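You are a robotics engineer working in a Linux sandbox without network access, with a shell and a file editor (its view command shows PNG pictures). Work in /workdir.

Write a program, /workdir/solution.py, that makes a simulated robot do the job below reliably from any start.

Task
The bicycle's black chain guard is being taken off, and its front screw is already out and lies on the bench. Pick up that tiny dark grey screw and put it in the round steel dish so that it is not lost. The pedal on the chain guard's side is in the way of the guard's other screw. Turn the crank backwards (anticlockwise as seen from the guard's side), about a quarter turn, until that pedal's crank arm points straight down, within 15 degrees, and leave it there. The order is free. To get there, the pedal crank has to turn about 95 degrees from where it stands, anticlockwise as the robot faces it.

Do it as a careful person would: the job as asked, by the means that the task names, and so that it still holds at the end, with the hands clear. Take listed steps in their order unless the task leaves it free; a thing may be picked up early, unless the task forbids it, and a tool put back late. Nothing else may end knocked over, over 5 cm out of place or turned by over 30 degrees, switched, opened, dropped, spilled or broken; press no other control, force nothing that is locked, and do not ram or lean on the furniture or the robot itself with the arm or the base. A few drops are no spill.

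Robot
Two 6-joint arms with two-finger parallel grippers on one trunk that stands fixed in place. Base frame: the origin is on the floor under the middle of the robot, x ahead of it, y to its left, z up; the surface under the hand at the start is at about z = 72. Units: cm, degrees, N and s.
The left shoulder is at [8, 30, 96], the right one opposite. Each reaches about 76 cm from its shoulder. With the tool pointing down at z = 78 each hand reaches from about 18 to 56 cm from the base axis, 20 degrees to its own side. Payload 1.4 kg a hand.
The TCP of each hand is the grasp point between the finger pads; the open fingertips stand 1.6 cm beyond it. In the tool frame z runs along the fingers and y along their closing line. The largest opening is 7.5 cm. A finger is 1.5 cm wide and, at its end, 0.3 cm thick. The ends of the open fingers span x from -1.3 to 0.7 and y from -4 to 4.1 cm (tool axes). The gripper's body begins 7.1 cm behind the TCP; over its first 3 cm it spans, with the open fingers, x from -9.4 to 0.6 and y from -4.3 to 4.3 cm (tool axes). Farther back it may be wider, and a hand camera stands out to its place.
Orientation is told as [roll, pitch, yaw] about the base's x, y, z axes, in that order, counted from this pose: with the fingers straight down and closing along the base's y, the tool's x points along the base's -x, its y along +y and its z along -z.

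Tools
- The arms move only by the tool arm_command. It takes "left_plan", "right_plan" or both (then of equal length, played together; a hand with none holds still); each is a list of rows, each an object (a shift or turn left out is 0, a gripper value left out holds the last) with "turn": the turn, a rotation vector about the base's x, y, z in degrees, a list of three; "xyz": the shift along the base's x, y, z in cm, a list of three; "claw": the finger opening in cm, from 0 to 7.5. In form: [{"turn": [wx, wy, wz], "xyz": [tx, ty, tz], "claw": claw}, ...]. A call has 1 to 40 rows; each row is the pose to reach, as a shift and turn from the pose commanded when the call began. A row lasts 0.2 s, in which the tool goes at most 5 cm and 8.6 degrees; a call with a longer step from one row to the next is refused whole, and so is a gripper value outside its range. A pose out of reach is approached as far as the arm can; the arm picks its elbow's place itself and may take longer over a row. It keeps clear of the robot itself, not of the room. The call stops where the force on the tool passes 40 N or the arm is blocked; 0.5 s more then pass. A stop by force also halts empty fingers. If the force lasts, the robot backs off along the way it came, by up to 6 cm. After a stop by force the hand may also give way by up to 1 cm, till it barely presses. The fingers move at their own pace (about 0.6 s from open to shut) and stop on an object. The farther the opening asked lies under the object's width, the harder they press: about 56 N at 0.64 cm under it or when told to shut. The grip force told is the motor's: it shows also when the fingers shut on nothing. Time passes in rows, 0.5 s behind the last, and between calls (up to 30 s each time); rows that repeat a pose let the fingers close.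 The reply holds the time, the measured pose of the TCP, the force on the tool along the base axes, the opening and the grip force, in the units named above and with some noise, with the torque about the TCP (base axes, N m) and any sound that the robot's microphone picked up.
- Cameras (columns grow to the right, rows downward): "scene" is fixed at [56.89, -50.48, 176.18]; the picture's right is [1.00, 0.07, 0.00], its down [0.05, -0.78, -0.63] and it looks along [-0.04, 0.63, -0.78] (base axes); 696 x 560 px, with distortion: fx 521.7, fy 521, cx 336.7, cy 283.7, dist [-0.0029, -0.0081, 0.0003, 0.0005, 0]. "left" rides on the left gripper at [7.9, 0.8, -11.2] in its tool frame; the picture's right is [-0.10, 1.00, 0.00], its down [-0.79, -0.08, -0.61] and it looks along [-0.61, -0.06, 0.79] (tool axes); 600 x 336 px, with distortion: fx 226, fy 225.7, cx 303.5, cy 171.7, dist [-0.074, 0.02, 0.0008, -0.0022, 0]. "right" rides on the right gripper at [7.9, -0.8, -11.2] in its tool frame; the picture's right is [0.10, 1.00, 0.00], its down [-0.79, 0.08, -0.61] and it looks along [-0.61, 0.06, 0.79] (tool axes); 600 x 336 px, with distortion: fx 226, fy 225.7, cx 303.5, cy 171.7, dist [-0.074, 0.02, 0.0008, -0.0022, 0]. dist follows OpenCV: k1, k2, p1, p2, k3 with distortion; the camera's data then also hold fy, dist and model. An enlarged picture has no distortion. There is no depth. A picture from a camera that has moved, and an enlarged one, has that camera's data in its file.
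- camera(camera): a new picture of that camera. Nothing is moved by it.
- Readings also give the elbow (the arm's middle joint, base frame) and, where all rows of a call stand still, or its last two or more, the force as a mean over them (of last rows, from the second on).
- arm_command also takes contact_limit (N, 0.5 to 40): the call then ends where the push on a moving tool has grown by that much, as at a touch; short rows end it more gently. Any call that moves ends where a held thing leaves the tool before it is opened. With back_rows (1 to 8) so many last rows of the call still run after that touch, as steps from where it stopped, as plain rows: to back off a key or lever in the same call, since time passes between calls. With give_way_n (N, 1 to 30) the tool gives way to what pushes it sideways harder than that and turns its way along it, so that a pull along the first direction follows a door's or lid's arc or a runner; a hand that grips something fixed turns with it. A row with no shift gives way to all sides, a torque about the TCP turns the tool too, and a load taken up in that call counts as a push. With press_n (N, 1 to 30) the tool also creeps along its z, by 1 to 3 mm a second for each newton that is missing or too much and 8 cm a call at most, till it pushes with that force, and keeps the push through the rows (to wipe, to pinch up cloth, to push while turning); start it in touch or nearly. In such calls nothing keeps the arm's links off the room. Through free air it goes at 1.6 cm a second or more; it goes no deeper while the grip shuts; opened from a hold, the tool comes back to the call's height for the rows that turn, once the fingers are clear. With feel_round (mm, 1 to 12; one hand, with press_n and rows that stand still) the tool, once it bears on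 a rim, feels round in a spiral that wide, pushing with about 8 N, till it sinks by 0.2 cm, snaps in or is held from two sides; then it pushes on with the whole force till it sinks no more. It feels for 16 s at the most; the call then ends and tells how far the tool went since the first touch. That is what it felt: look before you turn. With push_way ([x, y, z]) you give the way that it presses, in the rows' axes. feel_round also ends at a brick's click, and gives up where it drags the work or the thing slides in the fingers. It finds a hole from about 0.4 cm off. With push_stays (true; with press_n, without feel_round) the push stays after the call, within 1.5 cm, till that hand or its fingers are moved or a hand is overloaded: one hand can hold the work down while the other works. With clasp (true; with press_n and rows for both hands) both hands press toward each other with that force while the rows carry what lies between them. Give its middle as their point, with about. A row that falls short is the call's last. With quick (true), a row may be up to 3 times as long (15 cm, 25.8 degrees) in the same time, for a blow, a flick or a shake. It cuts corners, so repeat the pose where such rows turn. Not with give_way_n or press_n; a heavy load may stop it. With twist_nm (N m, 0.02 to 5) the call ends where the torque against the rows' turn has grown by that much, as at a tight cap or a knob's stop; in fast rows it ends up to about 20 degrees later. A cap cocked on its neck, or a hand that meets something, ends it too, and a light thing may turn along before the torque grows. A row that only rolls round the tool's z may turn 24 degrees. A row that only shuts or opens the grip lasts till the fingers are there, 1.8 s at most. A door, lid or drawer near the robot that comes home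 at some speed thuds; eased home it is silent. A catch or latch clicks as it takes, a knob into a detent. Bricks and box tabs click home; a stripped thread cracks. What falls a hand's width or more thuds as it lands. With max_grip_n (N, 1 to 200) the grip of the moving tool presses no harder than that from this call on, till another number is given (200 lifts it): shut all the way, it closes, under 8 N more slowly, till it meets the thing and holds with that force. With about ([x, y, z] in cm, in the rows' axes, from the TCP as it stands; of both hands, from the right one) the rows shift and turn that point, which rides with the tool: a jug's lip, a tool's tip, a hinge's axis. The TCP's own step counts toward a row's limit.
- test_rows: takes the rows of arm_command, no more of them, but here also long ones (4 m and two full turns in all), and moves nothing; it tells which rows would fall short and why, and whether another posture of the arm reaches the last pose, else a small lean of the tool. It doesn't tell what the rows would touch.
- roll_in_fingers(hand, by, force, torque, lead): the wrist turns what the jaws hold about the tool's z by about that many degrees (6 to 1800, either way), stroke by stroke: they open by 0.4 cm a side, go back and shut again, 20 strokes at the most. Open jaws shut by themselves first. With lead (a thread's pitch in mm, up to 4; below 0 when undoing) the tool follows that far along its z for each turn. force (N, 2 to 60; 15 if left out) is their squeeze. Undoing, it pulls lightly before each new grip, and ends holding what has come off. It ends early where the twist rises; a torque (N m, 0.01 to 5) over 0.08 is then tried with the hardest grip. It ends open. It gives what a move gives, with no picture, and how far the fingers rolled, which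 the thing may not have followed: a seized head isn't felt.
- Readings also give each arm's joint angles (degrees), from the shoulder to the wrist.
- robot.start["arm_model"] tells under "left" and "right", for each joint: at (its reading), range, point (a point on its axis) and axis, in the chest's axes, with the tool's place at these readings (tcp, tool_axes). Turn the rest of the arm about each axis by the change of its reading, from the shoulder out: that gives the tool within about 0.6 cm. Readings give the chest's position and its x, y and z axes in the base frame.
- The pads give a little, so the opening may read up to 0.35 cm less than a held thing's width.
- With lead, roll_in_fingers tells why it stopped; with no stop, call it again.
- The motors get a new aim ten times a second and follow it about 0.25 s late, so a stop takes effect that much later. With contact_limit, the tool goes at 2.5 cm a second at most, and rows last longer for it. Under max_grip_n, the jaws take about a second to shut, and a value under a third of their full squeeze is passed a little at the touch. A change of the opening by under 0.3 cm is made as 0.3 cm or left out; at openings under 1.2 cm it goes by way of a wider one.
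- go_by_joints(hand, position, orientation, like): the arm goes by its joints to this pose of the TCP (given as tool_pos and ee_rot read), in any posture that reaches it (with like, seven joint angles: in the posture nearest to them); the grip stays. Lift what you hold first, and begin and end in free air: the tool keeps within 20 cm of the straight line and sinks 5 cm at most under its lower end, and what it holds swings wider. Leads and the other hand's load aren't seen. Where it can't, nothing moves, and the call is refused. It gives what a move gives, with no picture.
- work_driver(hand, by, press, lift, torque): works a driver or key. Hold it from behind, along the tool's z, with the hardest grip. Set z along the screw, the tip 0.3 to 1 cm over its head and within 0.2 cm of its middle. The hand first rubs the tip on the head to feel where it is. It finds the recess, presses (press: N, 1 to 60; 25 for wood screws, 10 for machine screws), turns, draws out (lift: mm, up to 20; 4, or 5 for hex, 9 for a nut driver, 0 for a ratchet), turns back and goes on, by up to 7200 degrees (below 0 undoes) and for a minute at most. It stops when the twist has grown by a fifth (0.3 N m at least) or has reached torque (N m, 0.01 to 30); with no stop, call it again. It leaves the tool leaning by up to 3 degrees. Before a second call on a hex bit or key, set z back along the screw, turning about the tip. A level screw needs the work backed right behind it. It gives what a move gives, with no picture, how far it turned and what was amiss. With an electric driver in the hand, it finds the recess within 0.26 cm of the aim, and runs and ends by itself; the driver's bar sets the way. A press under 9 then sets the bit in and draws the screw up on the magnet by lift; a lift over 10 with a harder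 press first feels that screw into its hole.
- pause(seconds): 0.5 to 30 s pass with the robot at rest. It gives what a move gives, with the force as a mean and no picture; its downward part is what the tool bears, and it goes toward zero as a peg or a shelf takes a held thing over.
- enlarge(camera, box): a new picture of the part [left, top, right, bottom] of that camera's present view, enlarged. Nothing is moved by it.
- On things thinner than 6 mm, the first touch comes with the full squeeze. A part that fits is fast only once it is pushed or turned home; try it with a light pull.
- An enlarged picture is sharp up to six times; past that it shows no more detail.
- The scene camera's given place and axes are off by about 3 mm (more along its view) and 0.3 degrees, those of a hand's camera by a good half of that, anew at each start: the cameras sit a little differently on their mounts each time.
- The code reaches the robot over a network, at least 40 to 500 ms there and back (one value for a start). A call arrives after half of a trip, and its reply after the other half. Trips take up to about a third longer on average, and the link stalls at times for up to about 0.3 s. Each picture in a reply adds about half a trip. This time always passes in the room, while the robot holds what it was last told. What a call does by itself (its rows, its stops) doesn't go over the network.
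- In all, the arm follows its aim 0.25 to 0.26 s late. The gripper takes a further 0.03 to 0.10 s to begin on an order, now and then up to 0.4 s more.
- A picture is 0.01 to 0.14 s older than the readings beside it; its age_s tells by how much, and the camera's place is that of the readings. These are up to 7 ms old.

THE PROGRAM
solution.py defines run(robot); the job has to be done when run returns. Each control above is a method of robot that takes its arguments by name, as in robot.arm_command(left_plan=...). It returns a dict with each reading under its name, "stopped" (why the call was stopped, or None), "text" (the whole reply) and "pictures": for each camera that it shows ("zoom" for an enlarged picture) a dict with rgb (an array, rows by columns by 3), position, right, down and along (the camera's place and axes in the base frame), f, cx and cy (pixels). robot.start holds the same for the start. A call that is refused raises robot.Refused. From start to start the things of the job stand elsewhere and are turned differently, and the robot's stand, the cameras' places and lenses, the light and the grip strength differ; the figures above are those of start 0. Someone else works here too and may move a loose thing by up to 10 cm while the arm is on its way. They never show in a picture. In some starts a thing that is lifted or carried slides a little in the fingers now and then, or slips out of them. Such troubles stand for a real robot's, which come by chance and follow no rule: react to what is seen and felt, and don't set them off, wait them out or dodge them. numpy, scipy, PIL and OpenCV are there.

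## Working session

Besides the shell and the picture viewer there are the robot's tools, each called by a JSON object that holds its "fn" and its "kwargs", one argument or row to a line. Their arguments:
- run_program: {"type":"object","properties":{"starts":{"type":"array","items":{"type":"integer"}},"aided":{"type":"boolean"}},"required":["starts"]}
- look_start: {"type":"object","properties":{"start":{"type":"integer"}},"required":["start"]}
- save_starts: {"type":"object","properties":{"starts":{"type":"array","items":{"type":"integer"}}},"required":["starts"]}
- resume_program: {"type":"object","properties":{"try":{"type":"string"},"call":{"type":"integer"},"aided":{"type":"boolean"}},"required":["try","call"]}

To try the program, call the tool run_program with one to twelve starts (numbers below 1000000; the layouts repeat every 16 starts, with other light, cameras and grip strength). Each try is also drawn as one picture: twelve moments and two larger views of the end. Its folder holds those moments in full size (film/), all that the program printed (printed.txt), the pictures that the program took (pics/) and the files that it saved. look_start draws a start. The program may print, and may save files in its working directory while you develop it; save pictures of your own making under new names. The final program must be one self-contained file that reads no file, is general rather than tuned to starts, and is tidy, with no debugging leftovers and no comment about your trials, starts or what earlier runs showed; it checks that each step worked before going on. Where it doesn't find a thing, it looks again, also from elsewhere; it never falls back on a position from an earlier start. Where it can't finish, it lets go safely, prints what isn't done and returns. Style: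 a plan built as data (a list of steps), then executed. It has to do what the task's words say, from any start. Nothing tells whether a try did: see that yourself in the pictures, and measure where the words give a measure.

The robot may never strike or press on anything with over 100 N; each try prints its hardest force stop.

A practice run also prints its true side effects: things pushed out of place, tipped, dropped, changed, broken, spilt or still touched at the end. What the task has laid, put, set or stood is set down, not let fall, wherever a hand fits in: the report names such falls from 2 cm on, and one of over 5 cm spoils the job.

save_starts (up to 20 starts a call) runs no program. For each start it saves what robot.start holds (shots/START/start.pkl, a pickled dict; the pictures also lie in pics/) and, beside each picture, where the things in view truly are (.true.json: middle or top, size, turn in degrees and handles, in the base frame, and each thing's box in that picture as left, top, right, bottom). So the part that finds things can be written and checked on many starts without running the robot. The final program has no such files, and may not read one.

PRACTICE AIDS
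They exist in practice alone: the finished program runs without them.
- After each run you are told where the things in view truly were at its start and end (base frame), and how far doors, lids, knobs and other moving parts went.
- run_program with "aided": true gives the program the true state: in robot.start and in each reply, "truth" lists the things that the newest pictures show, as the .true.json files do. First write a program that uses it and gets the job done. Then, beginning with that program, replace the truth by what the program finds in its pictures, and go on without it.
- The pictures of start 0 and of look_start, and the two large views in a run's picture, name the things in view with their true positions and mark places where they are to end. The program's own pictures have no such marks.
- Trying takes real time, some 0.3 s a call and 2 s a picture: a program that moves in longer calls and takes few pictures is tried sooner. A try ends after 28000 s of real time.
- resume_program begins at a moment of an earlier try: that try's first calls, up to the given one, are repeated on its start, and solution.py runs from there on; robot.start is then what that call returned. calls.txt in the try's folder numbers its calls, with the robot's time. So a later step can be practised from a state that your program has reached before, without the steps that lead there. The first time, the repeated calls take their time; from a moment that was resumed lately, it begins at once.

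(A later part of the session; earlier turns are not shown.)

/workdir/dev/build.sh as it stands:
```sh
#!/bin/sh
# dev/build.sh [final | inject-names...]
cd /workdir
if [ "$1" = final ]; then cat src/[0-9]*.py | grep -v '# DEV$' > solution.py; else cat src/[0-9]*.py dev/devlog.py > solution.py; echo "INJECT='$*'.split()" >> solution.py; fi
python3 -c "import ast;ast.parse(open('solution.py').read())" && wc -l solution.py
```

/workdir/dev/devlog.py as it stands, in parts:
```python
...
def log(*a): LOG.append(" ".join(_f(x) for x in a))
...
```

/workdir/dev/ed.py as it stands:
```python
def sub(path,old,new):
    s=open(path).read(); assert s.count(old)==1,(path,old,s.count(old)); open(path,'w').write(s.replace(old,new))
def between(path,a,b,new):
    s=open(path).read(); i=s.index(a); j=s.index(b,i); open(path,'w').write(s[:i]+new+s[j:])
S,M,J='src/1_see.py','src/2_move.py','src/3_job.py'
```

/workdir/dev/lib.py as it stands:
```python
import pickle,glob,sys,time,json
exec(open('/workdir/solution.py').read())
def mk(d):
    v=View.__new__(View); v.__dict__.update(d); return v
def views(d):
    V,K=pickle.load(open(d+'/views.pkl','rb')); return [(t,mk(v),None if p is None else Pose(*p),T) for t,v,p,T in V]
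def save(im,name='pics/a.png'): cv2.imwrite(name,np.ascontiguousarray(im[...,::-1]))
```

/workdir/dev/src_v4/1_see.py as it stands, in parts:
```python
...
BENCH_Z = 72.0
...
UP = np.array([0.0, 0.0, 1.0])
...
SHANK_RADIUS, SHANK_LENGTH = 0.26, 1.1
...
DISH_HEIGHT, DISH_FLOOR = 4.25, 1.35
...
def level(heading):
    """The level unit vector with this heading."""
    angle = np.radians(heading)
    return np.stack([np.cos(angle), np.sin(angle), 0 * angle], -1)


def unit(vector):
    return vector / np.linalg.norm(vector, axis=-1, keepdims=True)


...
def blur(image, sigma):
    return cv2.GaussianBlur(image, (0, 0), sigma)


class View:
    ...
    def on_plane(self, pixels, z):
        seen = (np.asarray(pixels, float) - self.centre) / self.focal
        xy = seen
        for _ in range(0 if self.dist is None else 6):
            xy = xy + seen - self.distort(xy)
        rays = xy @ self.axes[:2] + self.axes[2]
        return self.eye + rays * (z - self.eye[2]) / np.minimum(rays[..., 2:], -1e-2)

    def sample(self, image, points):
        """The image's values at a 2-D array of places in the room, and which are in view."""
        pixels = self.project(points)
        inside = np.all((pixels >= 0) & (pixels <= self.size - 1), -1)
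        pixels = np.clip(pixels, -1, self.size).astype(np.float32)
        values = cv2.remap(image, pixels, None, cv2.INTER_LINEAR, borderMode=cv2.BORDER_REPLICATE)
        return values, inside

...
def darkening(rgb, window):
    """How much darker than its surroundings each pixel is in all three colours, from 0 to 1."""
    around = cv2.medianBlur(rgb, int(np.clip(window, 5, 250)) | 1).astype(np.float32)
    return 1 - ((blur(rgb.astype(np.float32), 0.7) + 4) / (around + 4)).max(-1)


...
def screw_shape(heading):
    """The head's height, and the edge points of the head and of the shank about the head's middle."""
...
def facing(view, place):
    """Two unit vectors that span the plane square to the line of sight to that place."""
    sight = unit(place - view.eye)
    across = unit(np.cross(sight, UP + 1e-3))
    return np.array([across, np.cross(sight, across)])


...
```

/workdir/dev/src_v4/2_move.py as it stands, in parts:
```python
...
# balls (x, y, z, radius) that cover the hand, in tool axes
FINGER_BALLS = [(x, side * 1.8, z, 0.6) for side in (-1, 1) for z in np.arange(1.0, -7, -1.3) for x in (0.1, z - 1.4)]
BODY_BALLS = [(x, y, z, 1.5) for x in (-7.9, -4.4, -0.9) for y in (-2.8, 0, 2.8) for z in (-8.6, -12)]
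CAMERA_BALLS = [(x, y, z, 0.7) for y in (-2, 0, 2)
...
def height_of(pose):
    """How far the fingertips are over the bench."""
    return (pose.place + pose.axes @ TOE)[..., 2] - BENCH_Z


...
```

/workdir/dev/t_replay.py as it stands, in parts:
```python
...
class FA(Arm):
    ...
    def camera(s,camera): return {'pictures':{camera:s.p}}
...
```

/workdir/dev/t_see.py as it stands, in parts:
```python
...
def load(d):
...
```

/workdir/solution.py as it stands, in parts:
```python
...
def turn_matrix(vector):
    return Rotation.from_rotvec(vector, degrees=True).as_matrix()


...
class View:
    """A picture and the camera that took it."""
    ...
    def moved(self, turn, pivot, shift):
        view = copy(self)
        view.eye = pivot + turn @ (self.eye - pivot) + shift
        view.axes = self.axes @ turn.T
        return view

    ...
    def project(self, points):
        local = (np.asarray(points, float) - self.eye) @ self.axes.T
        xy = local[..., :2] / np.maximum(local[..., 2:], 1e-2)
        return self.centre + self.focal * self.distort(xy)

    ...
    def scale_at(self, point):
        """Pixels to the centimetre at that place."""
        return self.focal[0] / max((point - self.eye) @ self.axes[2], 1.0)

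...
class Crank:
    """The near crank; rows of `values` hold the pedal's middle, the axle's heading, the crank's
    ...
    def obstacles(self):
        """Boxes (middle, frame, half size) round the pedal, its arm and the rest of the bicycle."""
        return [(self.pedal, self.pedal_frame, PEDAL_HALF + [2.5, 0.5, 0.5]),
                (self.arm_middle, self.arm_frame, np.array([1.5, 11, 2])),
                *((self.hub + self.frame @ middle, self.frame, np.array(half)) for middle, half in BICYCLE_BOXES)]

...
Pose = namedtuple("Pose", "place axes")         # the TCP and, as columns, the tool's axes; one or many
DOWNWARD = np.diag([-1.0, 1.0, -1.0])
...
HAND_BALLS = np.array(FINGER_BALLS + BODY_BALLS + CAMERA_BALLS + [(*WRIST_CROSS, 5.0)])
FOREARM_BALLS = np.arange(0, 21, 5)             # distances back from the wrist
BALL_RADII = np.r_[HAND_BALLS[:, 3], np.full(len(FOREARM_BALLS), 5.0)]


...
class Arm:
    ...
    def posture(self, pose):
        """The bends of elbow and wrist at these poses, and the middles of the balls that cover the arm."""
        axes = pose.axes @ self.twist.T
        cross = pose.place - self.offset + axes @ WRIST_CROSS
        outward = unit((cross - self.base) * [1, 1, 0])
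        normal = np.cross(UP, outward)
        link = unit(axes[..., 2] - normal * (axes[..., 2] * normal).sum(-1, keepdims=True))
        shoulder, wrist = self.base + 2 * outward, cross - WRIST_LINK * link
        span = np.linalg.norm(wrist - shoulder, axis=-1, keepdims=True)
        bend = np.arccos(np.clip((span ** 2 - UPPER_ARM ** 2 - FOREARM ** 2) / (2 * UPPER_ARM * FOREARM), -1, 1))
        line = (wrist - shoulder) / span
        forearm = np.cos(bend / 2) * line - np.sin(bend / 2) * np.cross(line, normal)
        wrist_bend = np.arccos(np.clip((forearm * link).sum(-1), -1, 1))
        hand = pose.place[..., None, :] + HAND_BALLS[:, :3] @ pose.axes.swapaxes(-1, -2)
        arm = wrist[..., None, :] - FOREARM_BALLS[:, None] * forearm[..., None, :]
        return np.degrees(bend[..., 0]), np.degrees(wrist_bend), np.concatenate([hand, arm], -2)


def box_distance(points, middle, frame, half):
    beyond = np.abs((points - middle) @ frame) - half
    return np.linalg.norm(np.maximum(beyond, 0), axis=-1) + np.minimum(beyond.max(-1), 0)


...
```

View /workdir/pics/a.png

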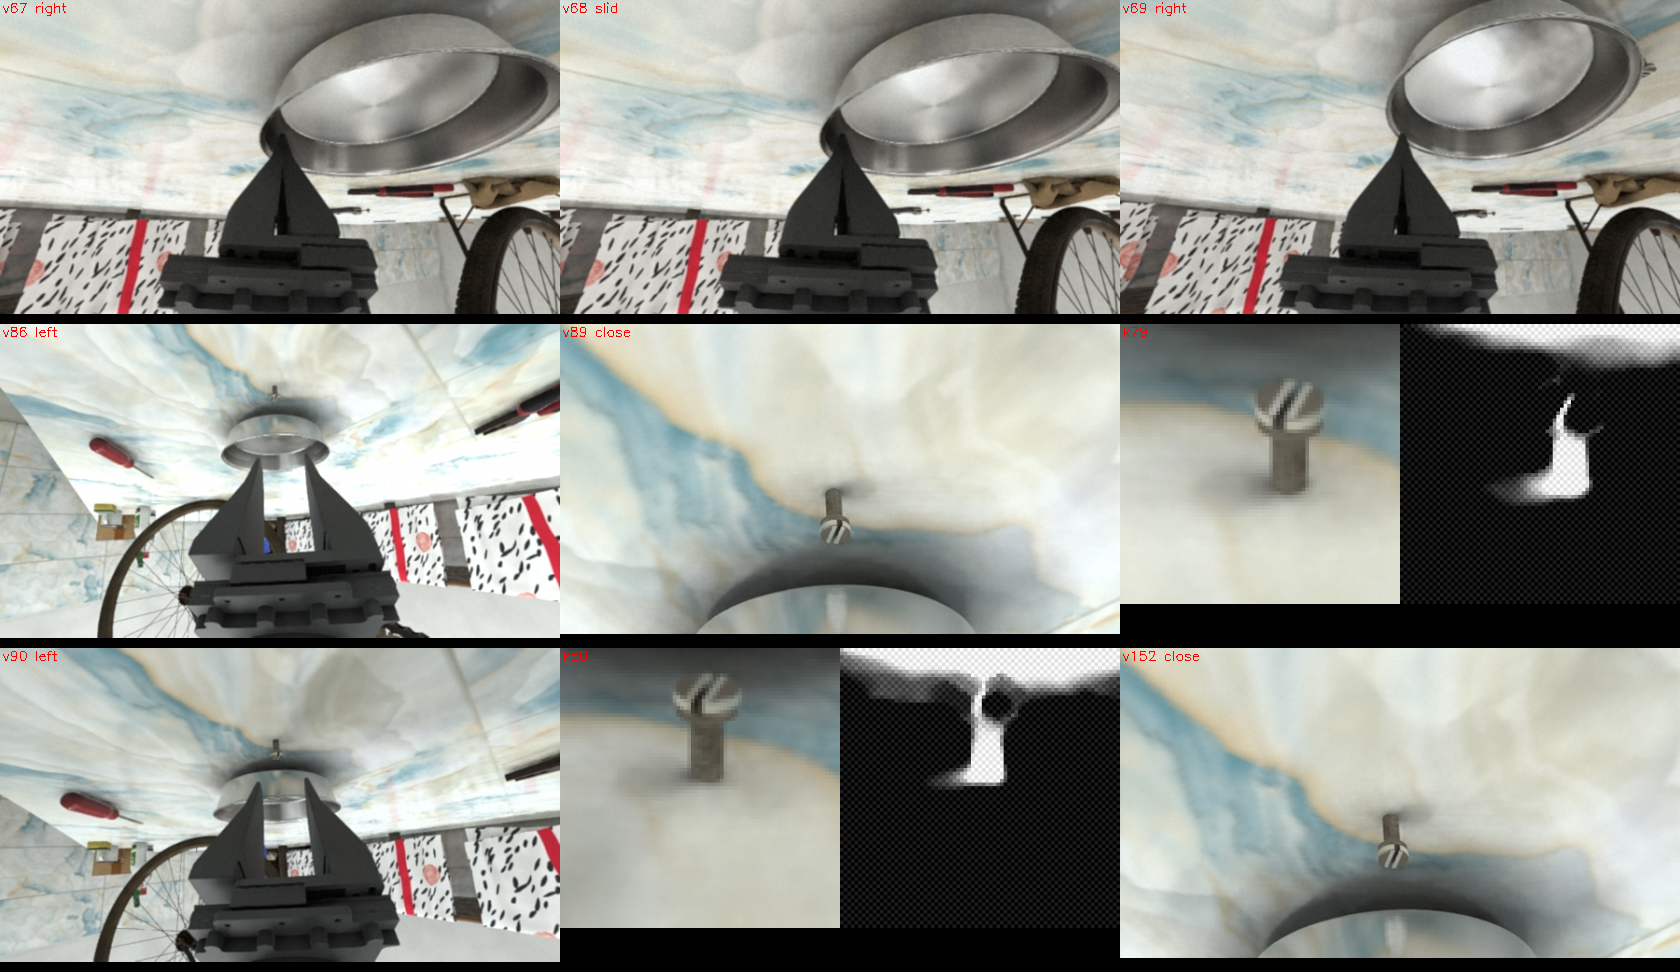

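```bash
cd /workdir; grep -n " 2[789][0-9]\.[0-9] s" runs/018_start90052/calls.txt | tr '\n' ';'; ls runs/018_start90052/film; grep -n "^ *l " runs/018_start90052/log.txt | grep "toe [89]\.\|toe 10\." | tr -s ' '; grep -l "blocked" runs/*/log.txt runs/*/printed.txt
```

```text
182:182 270.3 s camera;183:183 272.4 s enlarge;184:184 272.8 s enlarge;185:185 273.3 s enlarge;186:186 273.7 s enlarge;187:187 275.3 s enlarge;188:188 275.7 s enlarge;189:189 276.1 s enlarge;190:190 276.6 s enlarge;191:191 277.1 s enlarge;192:192 277.5 s enlarge;193:193 281.2 s arm_command;194:194 282.9 s arm_command;195:195 285.5 s arm_command;196:196 288.9 s arm_command;197:197 291.5 s arm_command;198:198 294.9 s arm_command;199:199 296.1 s arm_command;200:200 297.3 s arm_command;201:201 297.6 s camera;202:202 298.0 s enlarge;203:203 298.4 s enlarge;204:204 299.7 s arm_command;00_0s.png
01_38s.png
02_73s.png
03_109s.png
04_152s.png
05_222s.png
06_273s.png
07_360s.png
08_477s.png
09_557s.png
10_623s.png
11_699s.png
259: l 225 [49.19 6.59 82.76] toe 9.15 lag [-0.01 -0.41 -0.15] F [-4 2 0] w 3.06 
366: l 289 [46.39 9.62 84.53] toe 10.96 lag [0. 0. 0.] F [-2 2 1] w 2.96 stopped in row 14 (left hand): the arm was blocked; the commanded pose is now the measured one 
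369: l 292 [46.4 9.71 84.55] toe 10.98 lag [-0.01 -0.09 -0.02] F [-2 0 -1] w 2.48 
464: l 341 [49.23 6.73 83. ] toe 9.39 lag [-0.03 -0.45 -0.39] F [-4 2 0] w 2.96 
580: l 408 [49.3 6.6 82.88] toe 9.27 lag [-0.11 -0.36 -0.26] F [-5 2 0] w 2.96 
698: l 475 [49.3 6.53 82.91] toe 9.30 lag [-0.13 -0.27 -0.3 ] F [-5 3 1] w 2.96 
818: l 537 [49.28 6.64 83.03] toe 9.42 lag [-0.06 -0.38 -0.42] F [-5 2 1] w 2.96 
932: l 603 [49.14 6.53 82.94] toe 9.33 lag [ 0.04 -0.3 -0.33] F [-4 1 1] w 2.96 
runs/018_start90052/log.txt
runs/018_start90052/printed.txt
```

```bash
cd /workdir; cat src/[0-9]*.py dev/devlog.py > solution.py; cat >> solution.py <<'EOF'
def run(robot):
    print(robot.start['text'][:1500])
    robot.camera(camera='scene'); robot.camera(camera='right'); robot.camera(camera='left')
    r=robot.arm_command(left_plan=[{"xyz":[0.7*k,-0.6*k,-0.5*k]} for k in (1,2,3,4,4)])
    print(r['stopped'], r['left_tool_pos'], r['left_wrist_force'])
EOF
```

```text
(no output)
```

{"fn": "resume_program", "kwargs": {
  "try": "runs/018_start90052",
  "call": 196
}}

```text
start 90052: the program ran to its end; ended at 292 s after 4 calls; force stops 0; side effects: right pedal is still touched; picture: runs/019_start90052/film.png
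truly, at the start (base frame, cm): front guard screw middle [53.1, 3.1, 72.7], turned 112.0 degrees; steel parts dish middle [53.3, -9.2, 74.1], turned 174.0 degrees; pedal crank middle [68.4, 0.1, 105.8], turned to 44.0 degrees (shut 0.0, open 360.0); flat screwdriver middle [43.4, -27.4, 73.1], turned -60.0 degrees; right pedal middle [54.8, 18.0, 107.1], turned to -0.0 degrees (shut 0.0, open 360.0); brown rag middle [67.2, 36.2, 73.5], its own corners [[72.3, 38.5, 72.1], [69.8, 46.2, 72.0], [65.0, 37.9, 72.1], [73.1, 31.1, 72.1]], 25% lying open; bicycle stand middle [69.9, 48.4, 88.6], turned to -0.0 degrees (shut 0.0, open 72.0); rear brake stirrup middle [69.5, 14.6, 105.3], slid to -0.0 (shut 0.0, open 0.4); rear sprocket middle [65.2, 50.2, 111.2], turned to 105.5 degrees (shut 0.0, open 360.0); chain guard middle [64.5, 14.0, 111.3], turned -90.0 degrees; lower bell crank middle [67.2, -6.2, 110.0], turned to -0.0 degrees (shut -1.0, open 5.0); rear wheel middle [69.9, 50.1, 111.2], turned to 0.0 degrees (shut 0.0, open 360.0); pliers handle middle [78.7, 23.6, 72.9], turned to -0.0 degrees (shut -13.0, open 22.0); front wheel middle [65.3, -61.6, 106.2], turned to 0.9 degrees (shut 0.0, open 360.0)
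truly, at the end (base frame, cm): front guard screw middle [53.1, 3.1, 72.7], turned 112.0 degrees; steel parts dish middle [59.1, -4.7, 74.1], turned 174.0 degrees; pedal crank middle [68.4, 0.1, 105.8], turned to 27.4 degrees (shut 0.0, open 360.0); right pedal middle [54.8, 17.6, 101.9], turned to -29.9 degrees (shut 0.0, open 360.0); flat screwdriver middle [43.4, -27.4, 73.1], turned -60.0 degrees; rear brake stirrup middle [69.5, 14.6, 105.3], slid to -0.0 (shut 0.0, open 0.4); brown rag middle [67.2, 36.2, 73.5], its own corners [[72.3, 38.5, 72.1], [69.8, 46.2, 72.0], [65.0, 37.9, 72.1], [73.1, 31.1, 72.1]], 25% lying open; pliers handle middle [78.7, 23.6, 72.9], turned to -0.0 degrees (shut -13.0, open 22.0); chain guard middle [64.5, 14.0, 111.3], turned -90.0 degrees; lower bell crank middle [67.2, -6.2, 110.0], turned to -0.0 degrees (shut -1.0, open 5.0); combination pliers middle [81.5, 24.4, 72.8], turned -90.0 degrees; tyre valve middle [84.1, 27.7, 72.3], turned -174.0 degrees
truly, parts that move: pedal crank turns from 0 (shut) to 360 (open) degrees: 44 at the start, 27.4 to 44 on the way, 27.4 at the end; right pedal turns from 0 (shut) to 360 (open) degrees: -0 at the start, -30 to -0 on the way, -29.9 at the end; bicycle stand turns from 0 (shut) to 72 (open) degrees: -0 at the start, -0 to -0 on the way, -0 at the end; rear brake stirrup slides from 0 (shut) to 4 (open) mm: -0 at the start, -0 to -0 on the way, -0 at the end; rear sprocket turns from 0 (shut) to 360 (open) degrees: 105.5 at the start, 105.5 to 105.5 on the way, 105.5 at the end; lower bell crank turns from -1 (shut) to 5 (open) degrees: -0 at the start, -0 to -0 on the way, -0 at the end; rear wheel turns from 0 (shut) to 360 (open) degrees: 0 at the start, 0 to 0 on the way,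 0 at the end; pliers handle turns from -13 (shut) to 22 (open) degrees: -0 at the start, -0 to -0 on the way, -0 at the end
t: 288.9
left_tool_pos: [47.22, 10.02, 84.73]
left_ee_rot: [1.3, -43.5, -50.6]
left_wrist_force: [-2.0, 0.5, 0.0]
left_moment: [-0.02, 0.04, -0.07]
left_grip_width: 2.96
left_gripper_force: 0.1
left_joint angles: [21.2, 24.4, 0.0, 114.6, 0.9, 71.5, -22.1]
left_elbow: [17.98, 25.29, 120.0]
right_tool_pos: [25.18, -30.29, 100.76]
right_ee_rot: [-3.1, -35.1, 33.7]
right_wrist_force: [-0.6, 0.3, -0.4]
right_moment: [0.02, 0.0, 0.01]
right_grip_width: 0.0
right_gripper_force: 43.5
right_joint angles: [-11.7, -37.1, 0.0, 126.3, 62.4, 68.2, -38.9]
right_elbow: [-7.61, -27.21, 117.1]
left joints allow a turn about the tool's z of: [90.0, -140.0]
the left forearm leant on something, up to 14 N
chest position: [-0.03, 0.01, 96.01]
chest axes: [[1.0, 0.0, 0.0001], [0.0, 1.0, 0.0], [-0.0001, 0.0, 1.0]]
stops so far: 1
stopped in row 14 (left hand): the arm was blocked; the commanded pose is now the measured one
stopped in row 5 (left hand): the arm was blocked (forearm on something outside); the commanded pose is now the measured one [46.39, 8.94, 82.27] [2.0, -0.7, -1.0]
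```

```bash
cd /workdir; ls runs/019_start90052/pics; python3 - <<'EOF'
import sys,json,glob
src=open('solution.py').read(); exec(src[:src.rindex('def run(robot)')])
ims=[]
class A(Arm):
    def __init__(s): s.side='left'; s.sign=1; s.base=np.array([6.,30,96]); s.twist=np.eye(3); s.offset=np.zeros(3)
a=A(); P=Pose(np.array([47.22,10.02,84.73]),Rotation.from_euler('xyz',[1.3,-43.5,-50.6],degrees=True).as_matrix()@DOWNWARD)
_,_,B=a.posture(P)
cr=Crank([54.8,18,107.1,0,4.1,36])
d=box_distance(B,*cr.obstacles()[0])-BALL_RADII; i=np.argsort(d)[:4]; print(i,len(B),d[i],B[i])
for f in sorted(glob.glob('runs/019_start90052/pics/*.png')):
    if 'left' in f: continue
    j=json.load(open(f[:-4]+'.json')); j['rgb']=cv2.imread(f)[...,::-1]; v=View(j)
    k=4; im=cv2.resize(v.rgb,None,fx=k,fy=k,interpolation=cv2.INTER_CUBIC); im=np.uint8(255*(im/255.)**0.6); im2=im.copy()
    for b,r in zip(B,BALL_RADII):
        if r>1: cv2.circle(im2,tuple(np.int32(k*v.project(b))),int(k*r*v.scale_at(b)),(255,0,0),1)
    c=np.int32(k*v.project(np.array([42,16,100.]))); h=int(k*24*v.scale_at(np.array([42,16,100.])))
    ims.append(cv2.resize(im2[max(c[1]-h,0):c[1]+h,max(c[0]-h,0):c[0]+h],(760,760)))
cv2.imwrite('pics/a.png',np.hstack(ims[-2:])[...,::-1])
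EOF
```

```text
233_scene.json
233_scene.png
234_right.json
234_right.png
235_left.json
235_left.png
[64 33 31 65] 70 [2.41 3.68 5.26 5.84] [[ 41.7   16.14  99.8 ]
 [ 47.54  13.61  98.92]
 [ 45.41  11.8   98.87]
 [ 37.26  17.87 105.46]]
```

View /workdir/pics/a.png

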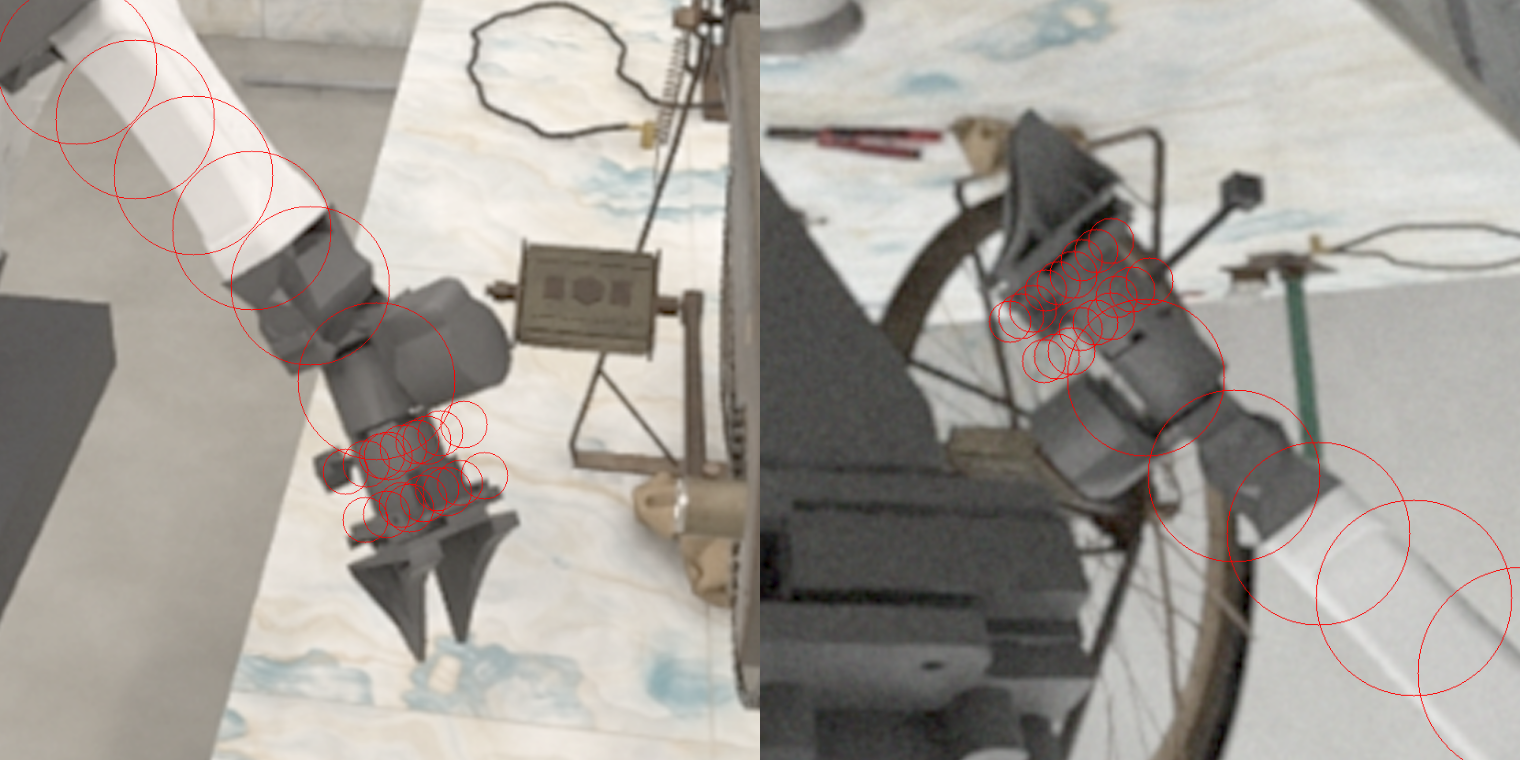

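```bash
cd /workdir; python3 - <<'EOF'
exec(open('dev/ed.py').read())
sub(M,"""BALL_RADII = np.r_[HAND_BALLS[:, 3], np.full(len(FOREARM_BALLS), 5.0)]
""","""MOTOR_BALL = 6.0                                # how far the wrist's motor stands out along its axis
BALL_RADII = np.r_[HAND_BALLS[:, 3], np.full(len(FOREARM_BALLS) + 1, 5.0)]
""")
sub(M,"""        arm = wrist[..., None, :] - FOREARM_BALLS[:, None] * forearm[..., None, :]
        return np.degrees(bend[..., 0]), np.degrees(wrist_bend), np.concatenate([hand, arm], -2)
""","""        arm = wrist[..., None, :] - FOREARM_BALLS[:, None] * forearm[..., None, :]
        motor = (cross + MOTOR_BALL * np.cross(link, normal))[..., None, :]
        balls = np.concatenate([hand, arm + self.offset, motor + self.offset], -2)
        return np.degrees(bend[..., 0]), np.degrees(wrist_bend), balls
""")
EOF
dev/build.sh; python3 - <<'EOF'
import sys,json,glob
exec(open('solution.py').read())
ims=[]
class A(Arm):
    def __init__(s): s.side='left'; s.sign=1; s.base=np.array([6.,30,96]); s.twist=np.eye(3); s.offset=np.array([-0.8,-0.4,-0.2])
a=A(); P=Pose(np.array([47.22,10.02,84.73])+a.offset,Rotation.from_euler('xyz',[1.3,-43.5,-50.6],degrees=True).as_matrix()@DOWNWARD)
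_,_,B=a.posture(P)
cr=Crank([54.26,18.04,106.84,-1.75,3.8,34.5])
d=box_distance(B,*cr.obstacles()[0])-BALL_RADII; i=np.argsort(d)[:4]; print(i,len(B),d[i],B[i])
for f in sorted(glob.glob('runs/019_start90052/pics/*.png')):
    if 'left' in f: continue
    j=json.load(open(f[:-4]+'.json')); j['rgb']=cv2.imread(f)[...,::-1]; v=View(j)
    if 'right' in f:
        ax=Rotation.from_euler('xyz',[-3.1,-35.1,33.7],degrees=True).as_matrix()@DOWNWARD
        v=v.moved(ax@turn_matrix([-0.4,-0.2,2.5])@ax.T,np.array([25.18,-30.29,100.76]),np.array([-0.85,0.15,-0.35]))
    k=4; im=cv2.resize(v.rgb,None,fx=k,fy=k,interpolation=cv2.INTER_CUBIC); im=np.uint8(255*(im/255.)**0.6); im2=im.copy()
    for b,r in zip(B,BALL_RADII):
        cv2.circle(im2,tuple(np.int32(k*v.project(b))),int(k*r*v.scale_at(b)),(255,0,0),1)
    c=np.int32(k*v.project(np.array([42,16,98.]))); h=int(k*22*v.scale_at(np.array([42,16,100.])))
    ims.append(cv2.resize(im2[max(c[1]-h,0):c[1]+h,max(c[0]-h,0):c[0]+h],(760,760)))
cv2.imwrite('pics/a.png',np.hstack(ims[-2:])[...,::-1])
EOF
```

```text
1180 solution.py
[70 64 33 31] 71 [-2.24  2.58  3.97  5.69] [[ 45.18  14.08 103.46]
 [ 40.9   15.74  99.6 ]
 [ 46.74  13.21  98.72]
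 [ 44.61  11.4   98.67]]
```

View /workdir/pics/a.png

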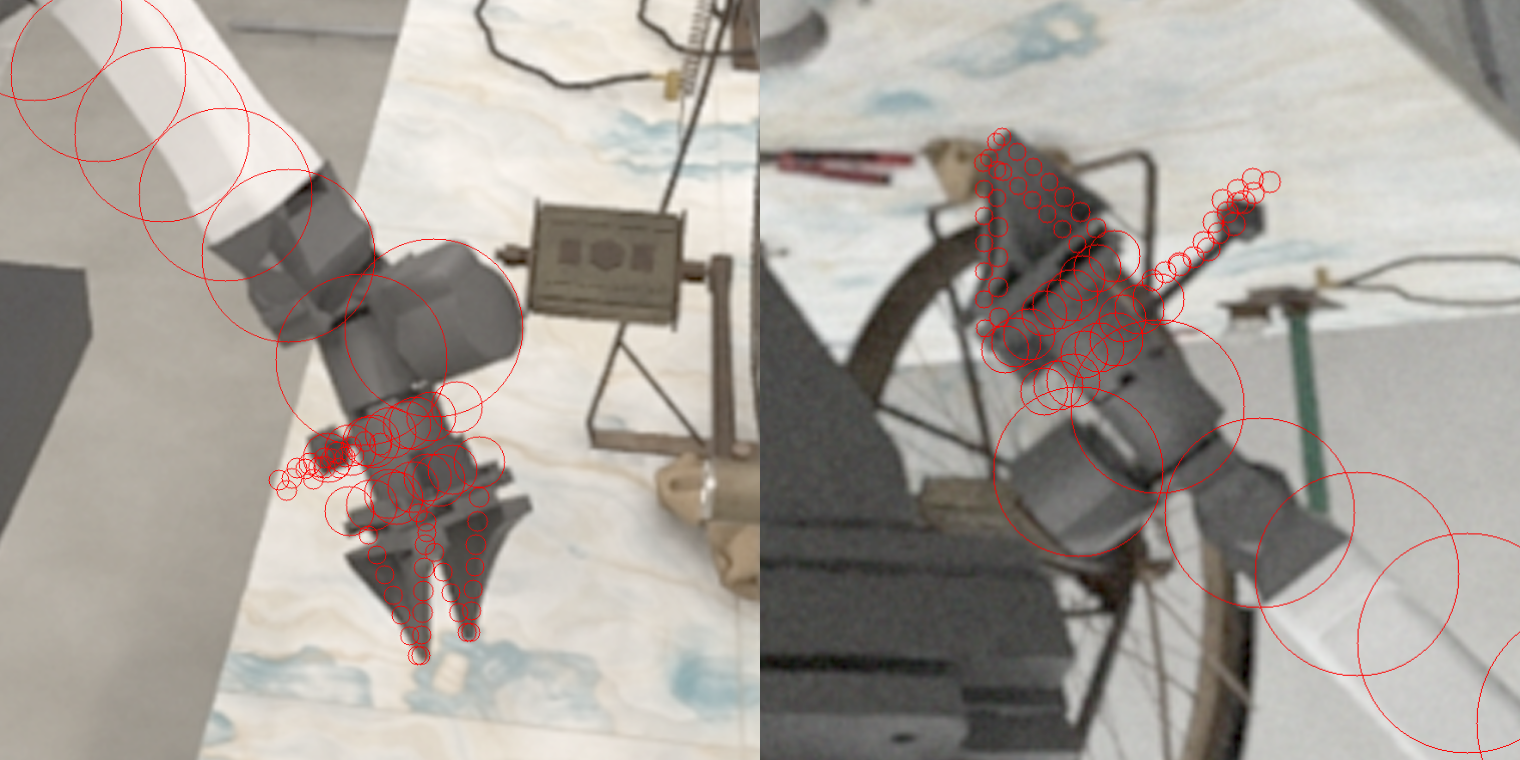

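```bash
cd /workdir; python3 - <<'EOF'
exec(open('dev/ed.py').read())
sub(M,"""FINGER_BALLS = [(x, side * 1.8, z, 0.6) for side in (-1, 1) for z in np.arange(1.0, -7, -1.3) for x in (0.1, z - 1.4)]
""","""FINGER_BALLS = [(x, side * y, z, 0.6) for side in (-1, 1) for z in np.arange(1.0, -7, -1.3)
                for x in (0.1, z - 1.4) for y in (1.8, 2.1 - 0.3 * z)]
""")
EOF
dev/build.sh; cat > dev/mkset.py <<'EOF'
# collects (view, place, kind, label) samples for the screw fit
exec(open('/workdir/dev/lib.py').read())
import os,re
def truth(s):
    T={}
    for f in glob.glob(f'shots/{s%16}/pics/*.true.json'):
        j=json.load(open(f))
        for t in (j if isinstance(j,list) else j.get('things',j.get('truth',[]))): T[t['name']]=t
    return T
out=[]
for d in sorted(glob.glob('runs/0*')):
    if not os.path.exists(d+'/views.pkl') or int(d[5:8])<9: continue
    s=int(d.split('start')[1]); T0=truth(s); L=open(d+'/log.txt').read()
    inj='INJECT' in L
    try: V=views(d)
    except Exception as e: print(d,e); continue
    D=[tuple(map(float,l.split()[1:3])) for l in L.split('\n') if l.startswith('dish ')]
    n=0
    for i,(t,v,p,T) in enumerate(V):
        if t not in('zoom','close','check'): continue
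        c=v.on_plane(v.size/2,BENCH_Z+0.9)-0.9*UP; sc=v.scale_at(c)
        if v.size[0]/sc>26: continue
        S=np.array((T.get('front guard screw') or T0['front guard screw'])['centre'],float)
        if t=='check':
            if inj: continue
            out.append((d,i,t,v.__dict__,np.r_[D[-1],BENCH_Z+DISH_FLOOR],1,True)); continue
        S[2]=BENCH_Z+(DISH_FLOOR if S[2]>73.4 else 0)
        near=np.linalg.norm((c-S)[:2])
        if t=='close' or near<3: out.append((d,i,t,v.__dict__,S,1,inj))
        elif near>6: out.append((d,i,t,v.__dict__,c,0,inj))
pickle.dump(out,open('dev/set.pkl','wb'))
import collections; print(collections.Counter((o[2],o[5]) for o in out))
EOF
python3 dev/mkset.py; ls -la dev/set.pkl
```

```text
1181 solution.py
Counter({('zoom', 0): 266, ('zoom', 1): 162, ('close', 1): 87, ('check', 1): 23})
-rw-r--r-- 1 agent agent 393739098 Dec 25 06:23 dev/set.pkl
```

```bash
cd /workdir; cat > dev/t_edge.py <<'EOF'
exec(open('/workdir/dev/lib.py').read())
from multiprocessing import Pool
cv2.setNumThreads(1)
def doubled(image):
    slope=(cv2.Scharr(image,-1,1,0)+1j*cv2.Scharr(image,-1,0,1))/32
    return slope**2 if slope.ndim==2 else (slope**2).mean(-1)
def fits2(view, place, reach, W, tau):
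    scale, half = 20, 26
    for reach in (reach, 0.6):
        middle = place + 0.7 * UP
        sight, frame = unit(middle - view.eye), facing(view, middle)
        radius = half + int(reach * scale)
        steps = np.arange(-radius - 16, radius + 17) / scale
        smooth = blur(view.rgb, max(0.3, 0.4 * view.scale_at(middle) / scale))
        crop, _ = view.sample(smooth, middle + np.stack(np.meshgrid(steps, steps), -1) @ frame)
        contrast = darkening(crop, 3.2 * scale)[16:-16, 16:-16]
        dark = cv2.morphologyEx(np.clip((contrast - 0.12) / 0.22, 0, 1), cv2.MORPH_CLOSE, cv2.getStructuringElement(cv2.MORPH_ELLIPSE, (7, 7)))
        dark += 0.12 * (np.indices(dark.shape).sum(0) % 2)
        e=doubled(np.log(blur(crop.astype(np.float32),0.8)+8))[16:-16,16:-16]
        e=e/np.maximum(np.abs(e),tau**2); E=np.float32(np.dstack([e.real,e.imag]))
        fits = []
        for heading in [None, *range(0, 360, 15)]:
            height, parts = screw_shape(heading)
            head = height * UP + (0 if heading is None else SHANK_LENGTH / 2 * level(heading))
            template = np.zeros((2 * half + 1,) * 2, np.uint8)
            for part in parts:
                rays = place + head + part - view.eye
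                flat = rays * ((middle - view.eye) @ sight / (rays @ sight))[:, None] @ frame.T
                hull = cv2.convexHull(np.int32(np.rint(8 * (flat * scale + half))))
                cv2.fillConvexPoly(template, hull, 255, shift=3)
            t=blur(np.float32(template), 1.0)
            a = cv2.matchTemplate(dark, t, cv2.TM_CCOEFF_NORMED)
            k=doubled(t); k/=np.abs(k).sum()
            b = cv2.matchTemplate(E,np.float32(np.dstack([k.real,k.imag])),cv2.TM_CCORR)
            _, likeness, _, corner = cv2.minMaxLoc((1-W)*a+W*b)
            through = middle + (np.array(corner) + half - radius) / scale @ frame
            foot = view.on_plane(view.project(through), middle[2]) - 0.7 * UP
            fits.append((likeness,a[corner[::-1]],b[corner[::-1]],heading,foot))
        best=max(fits,key=lambda f:f[0]); place=best[4]
    darkest = contrast[radius - 12:radius + 13, radius - 12:radius + 13].max()
    return best,darkest,crop[16:-16,16:-16],fits[0][0],max(f[0] for f in fits[1:])
S=pickle.load(open('dev/set.pkl','rb'))
def one(a):
    i,W,tau=a; d,n,t,v,place,lab,inj=S[i]
    return fits2(mk(v),place,2.0 if t=='check' else 1.5,W,tau)
if __name__=='__main__':
    R={}
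    with Pool(2) as P:
        for W,tau in eval(sys.argv[1]):
            r=R[W,tau]=P.map(one,[(i,W,tau) for i in range(len(S))],20); print('W',W,'tau',tau)
            for key in (('close',1),('check',1),('zoom',1),('zoom',0)):
                idx=[i for i,s in enumerate(S) if (s[2],s[5])==key and (not s[6] or key!=('zoom',1))]
                L=np.array([r[i][0][:3] for i in idx])*np.array([r[i][1]>0.42 for i in idx])[:,None]
                q=[0,3,10,50,90] if key[1] else [50,90,95,98,100]
                st=[r[i][3]-r[i][4] for i in idx if not S[i][6]]
                print('  ',key,len(idx),'mix',np.percentile(L[:,0],q),'dark',np.percentile(L[:,1],q),'edge',np.percentile(L[:,2],q),'stand-lie',np.percentile(st,[3,10,50]) if st else '',flush=True)
    pickle.dump(R,open('/tmp/R.pkl','wb'))
EOF
time python3 dev/t_edge.py "[(0,0.04),(0.5,0.04),(0.5,0.025),(0.7,0.03)]"
```

```text
W 0 tau 0.04
   ('close', 1) 87 mix [0.67 0.68 0.86 0.93 0.95] dark [0.67 0.68 0.86 0.93 0.95] edge [0.26 0.3  0.43 0.72 0.83] stand-lie [-0.08 -0.03  0.01]
   ('check', 1) 23 mix [0.72 0.72 0.72 0.82 0.88] dark [0.72 0.72 0.72 0.82 0.88] edge [0.09 0.14 0.22 0.38 0.57] stand-lie 
   ('zoom', 1) 105 mix [0.   0.68 0.85 0.92 0.95] dark [0.   0.68 0.85 0.92 0.95] edge [0.   0.23 0.39 0.71 0.86] stand-lie [-0.18 -0.03  0.04]
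   ('zoom', 0) 266 mix [0.61 0.81 0.81 0.82 0.86] dark [0.61 0.81 0.81 0.82 0.86] edge [0.12 0.35 0.37 0.42 0.46] stand-lie [-0.39 -0.31 -0.15]
W 0.5 tau 0.04
   ('close', 1) 87 mix [0.54 0.55 0.75 0.86 0.9 ] dark [0.65 0.66 0.82 0.92 0.94] edge [0.41 0.43 0.69 0.8  0.86] stand-lie [-0.08 -0.03  0.05]
   ('check', 1) 23 mix [0.58 0.59 0.62 0.69 0.79] dark [0.59 0.6  0.62 0.72 0.81] edge [0.54 0.55 0.56 0.68 0.77] stand-lie 
   ('zoom', 1) 105 mix [0.   0.56 0.67 0.86 0.91] dark [0.   0.64 0.79 0.91 0.94] edge [0.   0.44 0.62 0.82 0.88] stand-lie [-0.08  0.03  0.14]
   ('zoom', 0) 266 mix [0.46 0.58 0.61 0.64 0.65] dark [0.56 0.77 0.79 0.8  0.84] edge [0.3  0.43 0.47 0.51 0.61] stand-lie [-0.4  -0.33 -0.15]
W 0.5 tau 0.025
   ('close', 1) 87 mix [0.62 0.62 0.76 0.87 0.91] dark [0.65 0.67 0.82 0.92 0.94] edge [0.57 0.58 0.7  0.83 0.88] stand-lie [-0.13 -0.04  0.05]
   ('check', 1) 23 mix [0.6  0.61 0.64 0.69 0.8 ] dark [0.57 0.59 0.62 0.72 0.81] edge [0.55 0.57 0.63 0.71 0.79] stand-lie 
   ('zoom', 1) 105 mix [0.   0.61 0.68 0.87 0.92] dark [0.   0.64 0.78 0.91 0.93] edge [0.   0.5  0.65 0.84 0.9 ] stand-lie [-0.11  0.03  0.13]
   ('zoom', 0) 266 mix [0.48 0.6  0.64 0.66 0.7 ] dark [0.57 0.77 0.79 0.8  0.84] edge [0.33 0.47 0.52 0.56 0.67] stand-lie [-0.41 -0.37 -0.17]
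W 0.7 tau 0.03
   ('close', 1) 87 mix [0.57 0.57 0.75 0.85 0.89] dark [0.63 0.66 0.82 0.92 0.94] edge [0.52 0.54 0.7  0.82 0.88] stand-lie [-0.08 -0.03  0.07]
   ('check', 1) 23 mix [0.59 0.61 0.63 0.69 0.79] dark [0.56 0.58 0.62 0.72 0.81] edge [0.56 0.58 0.61 0.7  0.79] stand-lie 
   ('zoom', 1) 105 mix [0.   0.57 0.67 0.85 0.91] dark [0.   0.64 0.77 0.91 0.93] edge [0.   0.53 0.64 0.83 0.9 ] stand-lie [-0.05  0.06  0.17]
   ('zoom', 0) 266 mix [0.42 0.53 0.58 0.61 0.65] dark [0.5  0.76 0.79 0.79 0.82] edge [0.37 0.5  0.6  0.62 0.66] stand-lie [-0.43 -0.36 -0.18]
real	1m39.615s
user	3m8.674s
sys	0m2.135s
```

```bash
cd /workdir; cat > /tmp/add.py <<'EOF'
exec(open('/workdir/dev/lib.py').read())
S=pickle.load(open('dev/set.pkl','rb'))
d='runs/018_start90052'; V=views(d); n=0
files=sorted(glob.glob(d+'/pics/*.json'))
def pic(f):
    j=json.load(open(f)); j['rgb']=cv2.imread(f[:-5]+'.png')[...,::-1]; return j
for i,(t,v,p,T) in enumerate(V):
    if t=='left' and height_of(p)<4.5 and n<3:
        for k,f in enumerate(files):
            if f.endswith('_left.json') and np.array_equal(pic(f)['rgb'],v.rgb):
                raw=View(pic(f)); turn=v.axes.T@raw.axes
                for g in files[k+1:k+4]:
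                    z=View(pic(g))
                    if np.linalg.norm(z.eye-raw.eye)<0.3:
                        z=z.moved(turn,raw.eye,v.eye-raw.eye); S.append((d,i,'close',z.__dict__,np.array([52.3,2.9,72.]),1,False)); n+=1; print(g)
N={k:mk(v) for k,v in pickle.load(open('runs/016_start90052/named.pkl','rb')).items()}
for k in '084_zoom_left 085_zoom_right 099_zoom_left 100_zoom_right 111_zoom_left 112_zoom_right'.split():
    S.append(('runs/016_start90052',int(k[:3]),'zoom',N[k].__dict__,np.array([52.3,2.9,72.]),1,False))
pickle.dump(S,open('dev/set.pkl','wb'))
EOF
python3 /tmp/add.py; python3 dev/t_edge.py "[(0.6,0.03)]"; cat > dev/t_edge_show.py <<'EOF'
exec(open('/workdir/dev/lib.py').read())
S=pickle.load(open('dev/set.pkl','rb')); r=list(pickle.load(open('/tmp/R.pkl','rb')).values())[-1]
rows=[]
for key,sg,n in ((('close',1),1,11),(('check',1),1,11),(('zoom',1),1,22),(('zoom',0),-1,22)):
    idx=sorted([i for i,s in enumerate(S) if (s[2],s[5])==key and (not s[6] or key!=('zoom',1))],key=lambda i:sg*r[i][0][0]*(r[i][1]>0.42))[:n]
    ims=[]
    for i in idx:
        im=cv2.resize(r[i][2],(150,150)); b=r[i][0]
        cv2.putText(im,f"{S[i][0][5:8]}/{S[i][0].split('start')[1]} {S[i][1]}",(1,10),0,0.38,(255,0,0),1)
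        cv2.putText(im,f"{b[0]:.2f} d{b[1]:.2f} e{b[2]:.2f}",(1,133),0,0.42,(255,0,0),1); cv2.putText(im,f"{b[3]} c{r[i][1]:.2f}",(1,146),0,0.42,(255,0,0),1); ims.append(im)
    rows+=[np.hstack(ims[k:k+11]) for k in range(0,n,11)]
save(np.vstack(rows))
EOF
python3 dev/t_edge_show.py
```

```text
runs/018_start90052/pics/188_zoom.json
runs/018_start90052/pics/275_zoom.json
runs/018_start90052/pics/323_zoom.json
W 0.6 tau 0.03
   ('close', 1) 90 mix [0.45 0.54 0.66 0.86 0.9 ] dark [0.26 0.62 0.74 0.92 0.94] edge [0.37 0.52 0.57 0.81 0.88] stand-lie [-0.15 -0.09  0.05]
   ('check', 1) 23 mix [0.59 0.61 0.63 0.69 0.79] dark [0.56 0.58 0.62 0.72 0.81] edge [0.56 0.58 0.61 0.7  0.79] stand-lie 
   ('zoom', 1) 111 mix [0.   0.51 0.6  0.85 0.91] dark [0.   0.58 0.65 0.9  0.93] edge [0.   0.48 0.58 0.83 0.9 ] stand-lie [-0.37  0.01  0.15]
   ('zoom', 0) 266 mix [0.44 0.56 0.6  0.63 0.67] dark [0.52 0.76 0.79 0.8  0.83] edge [0.36 0.47 0.52 0.58 0.66] stand-lie [-0.42 -0.35 -0.18]
```

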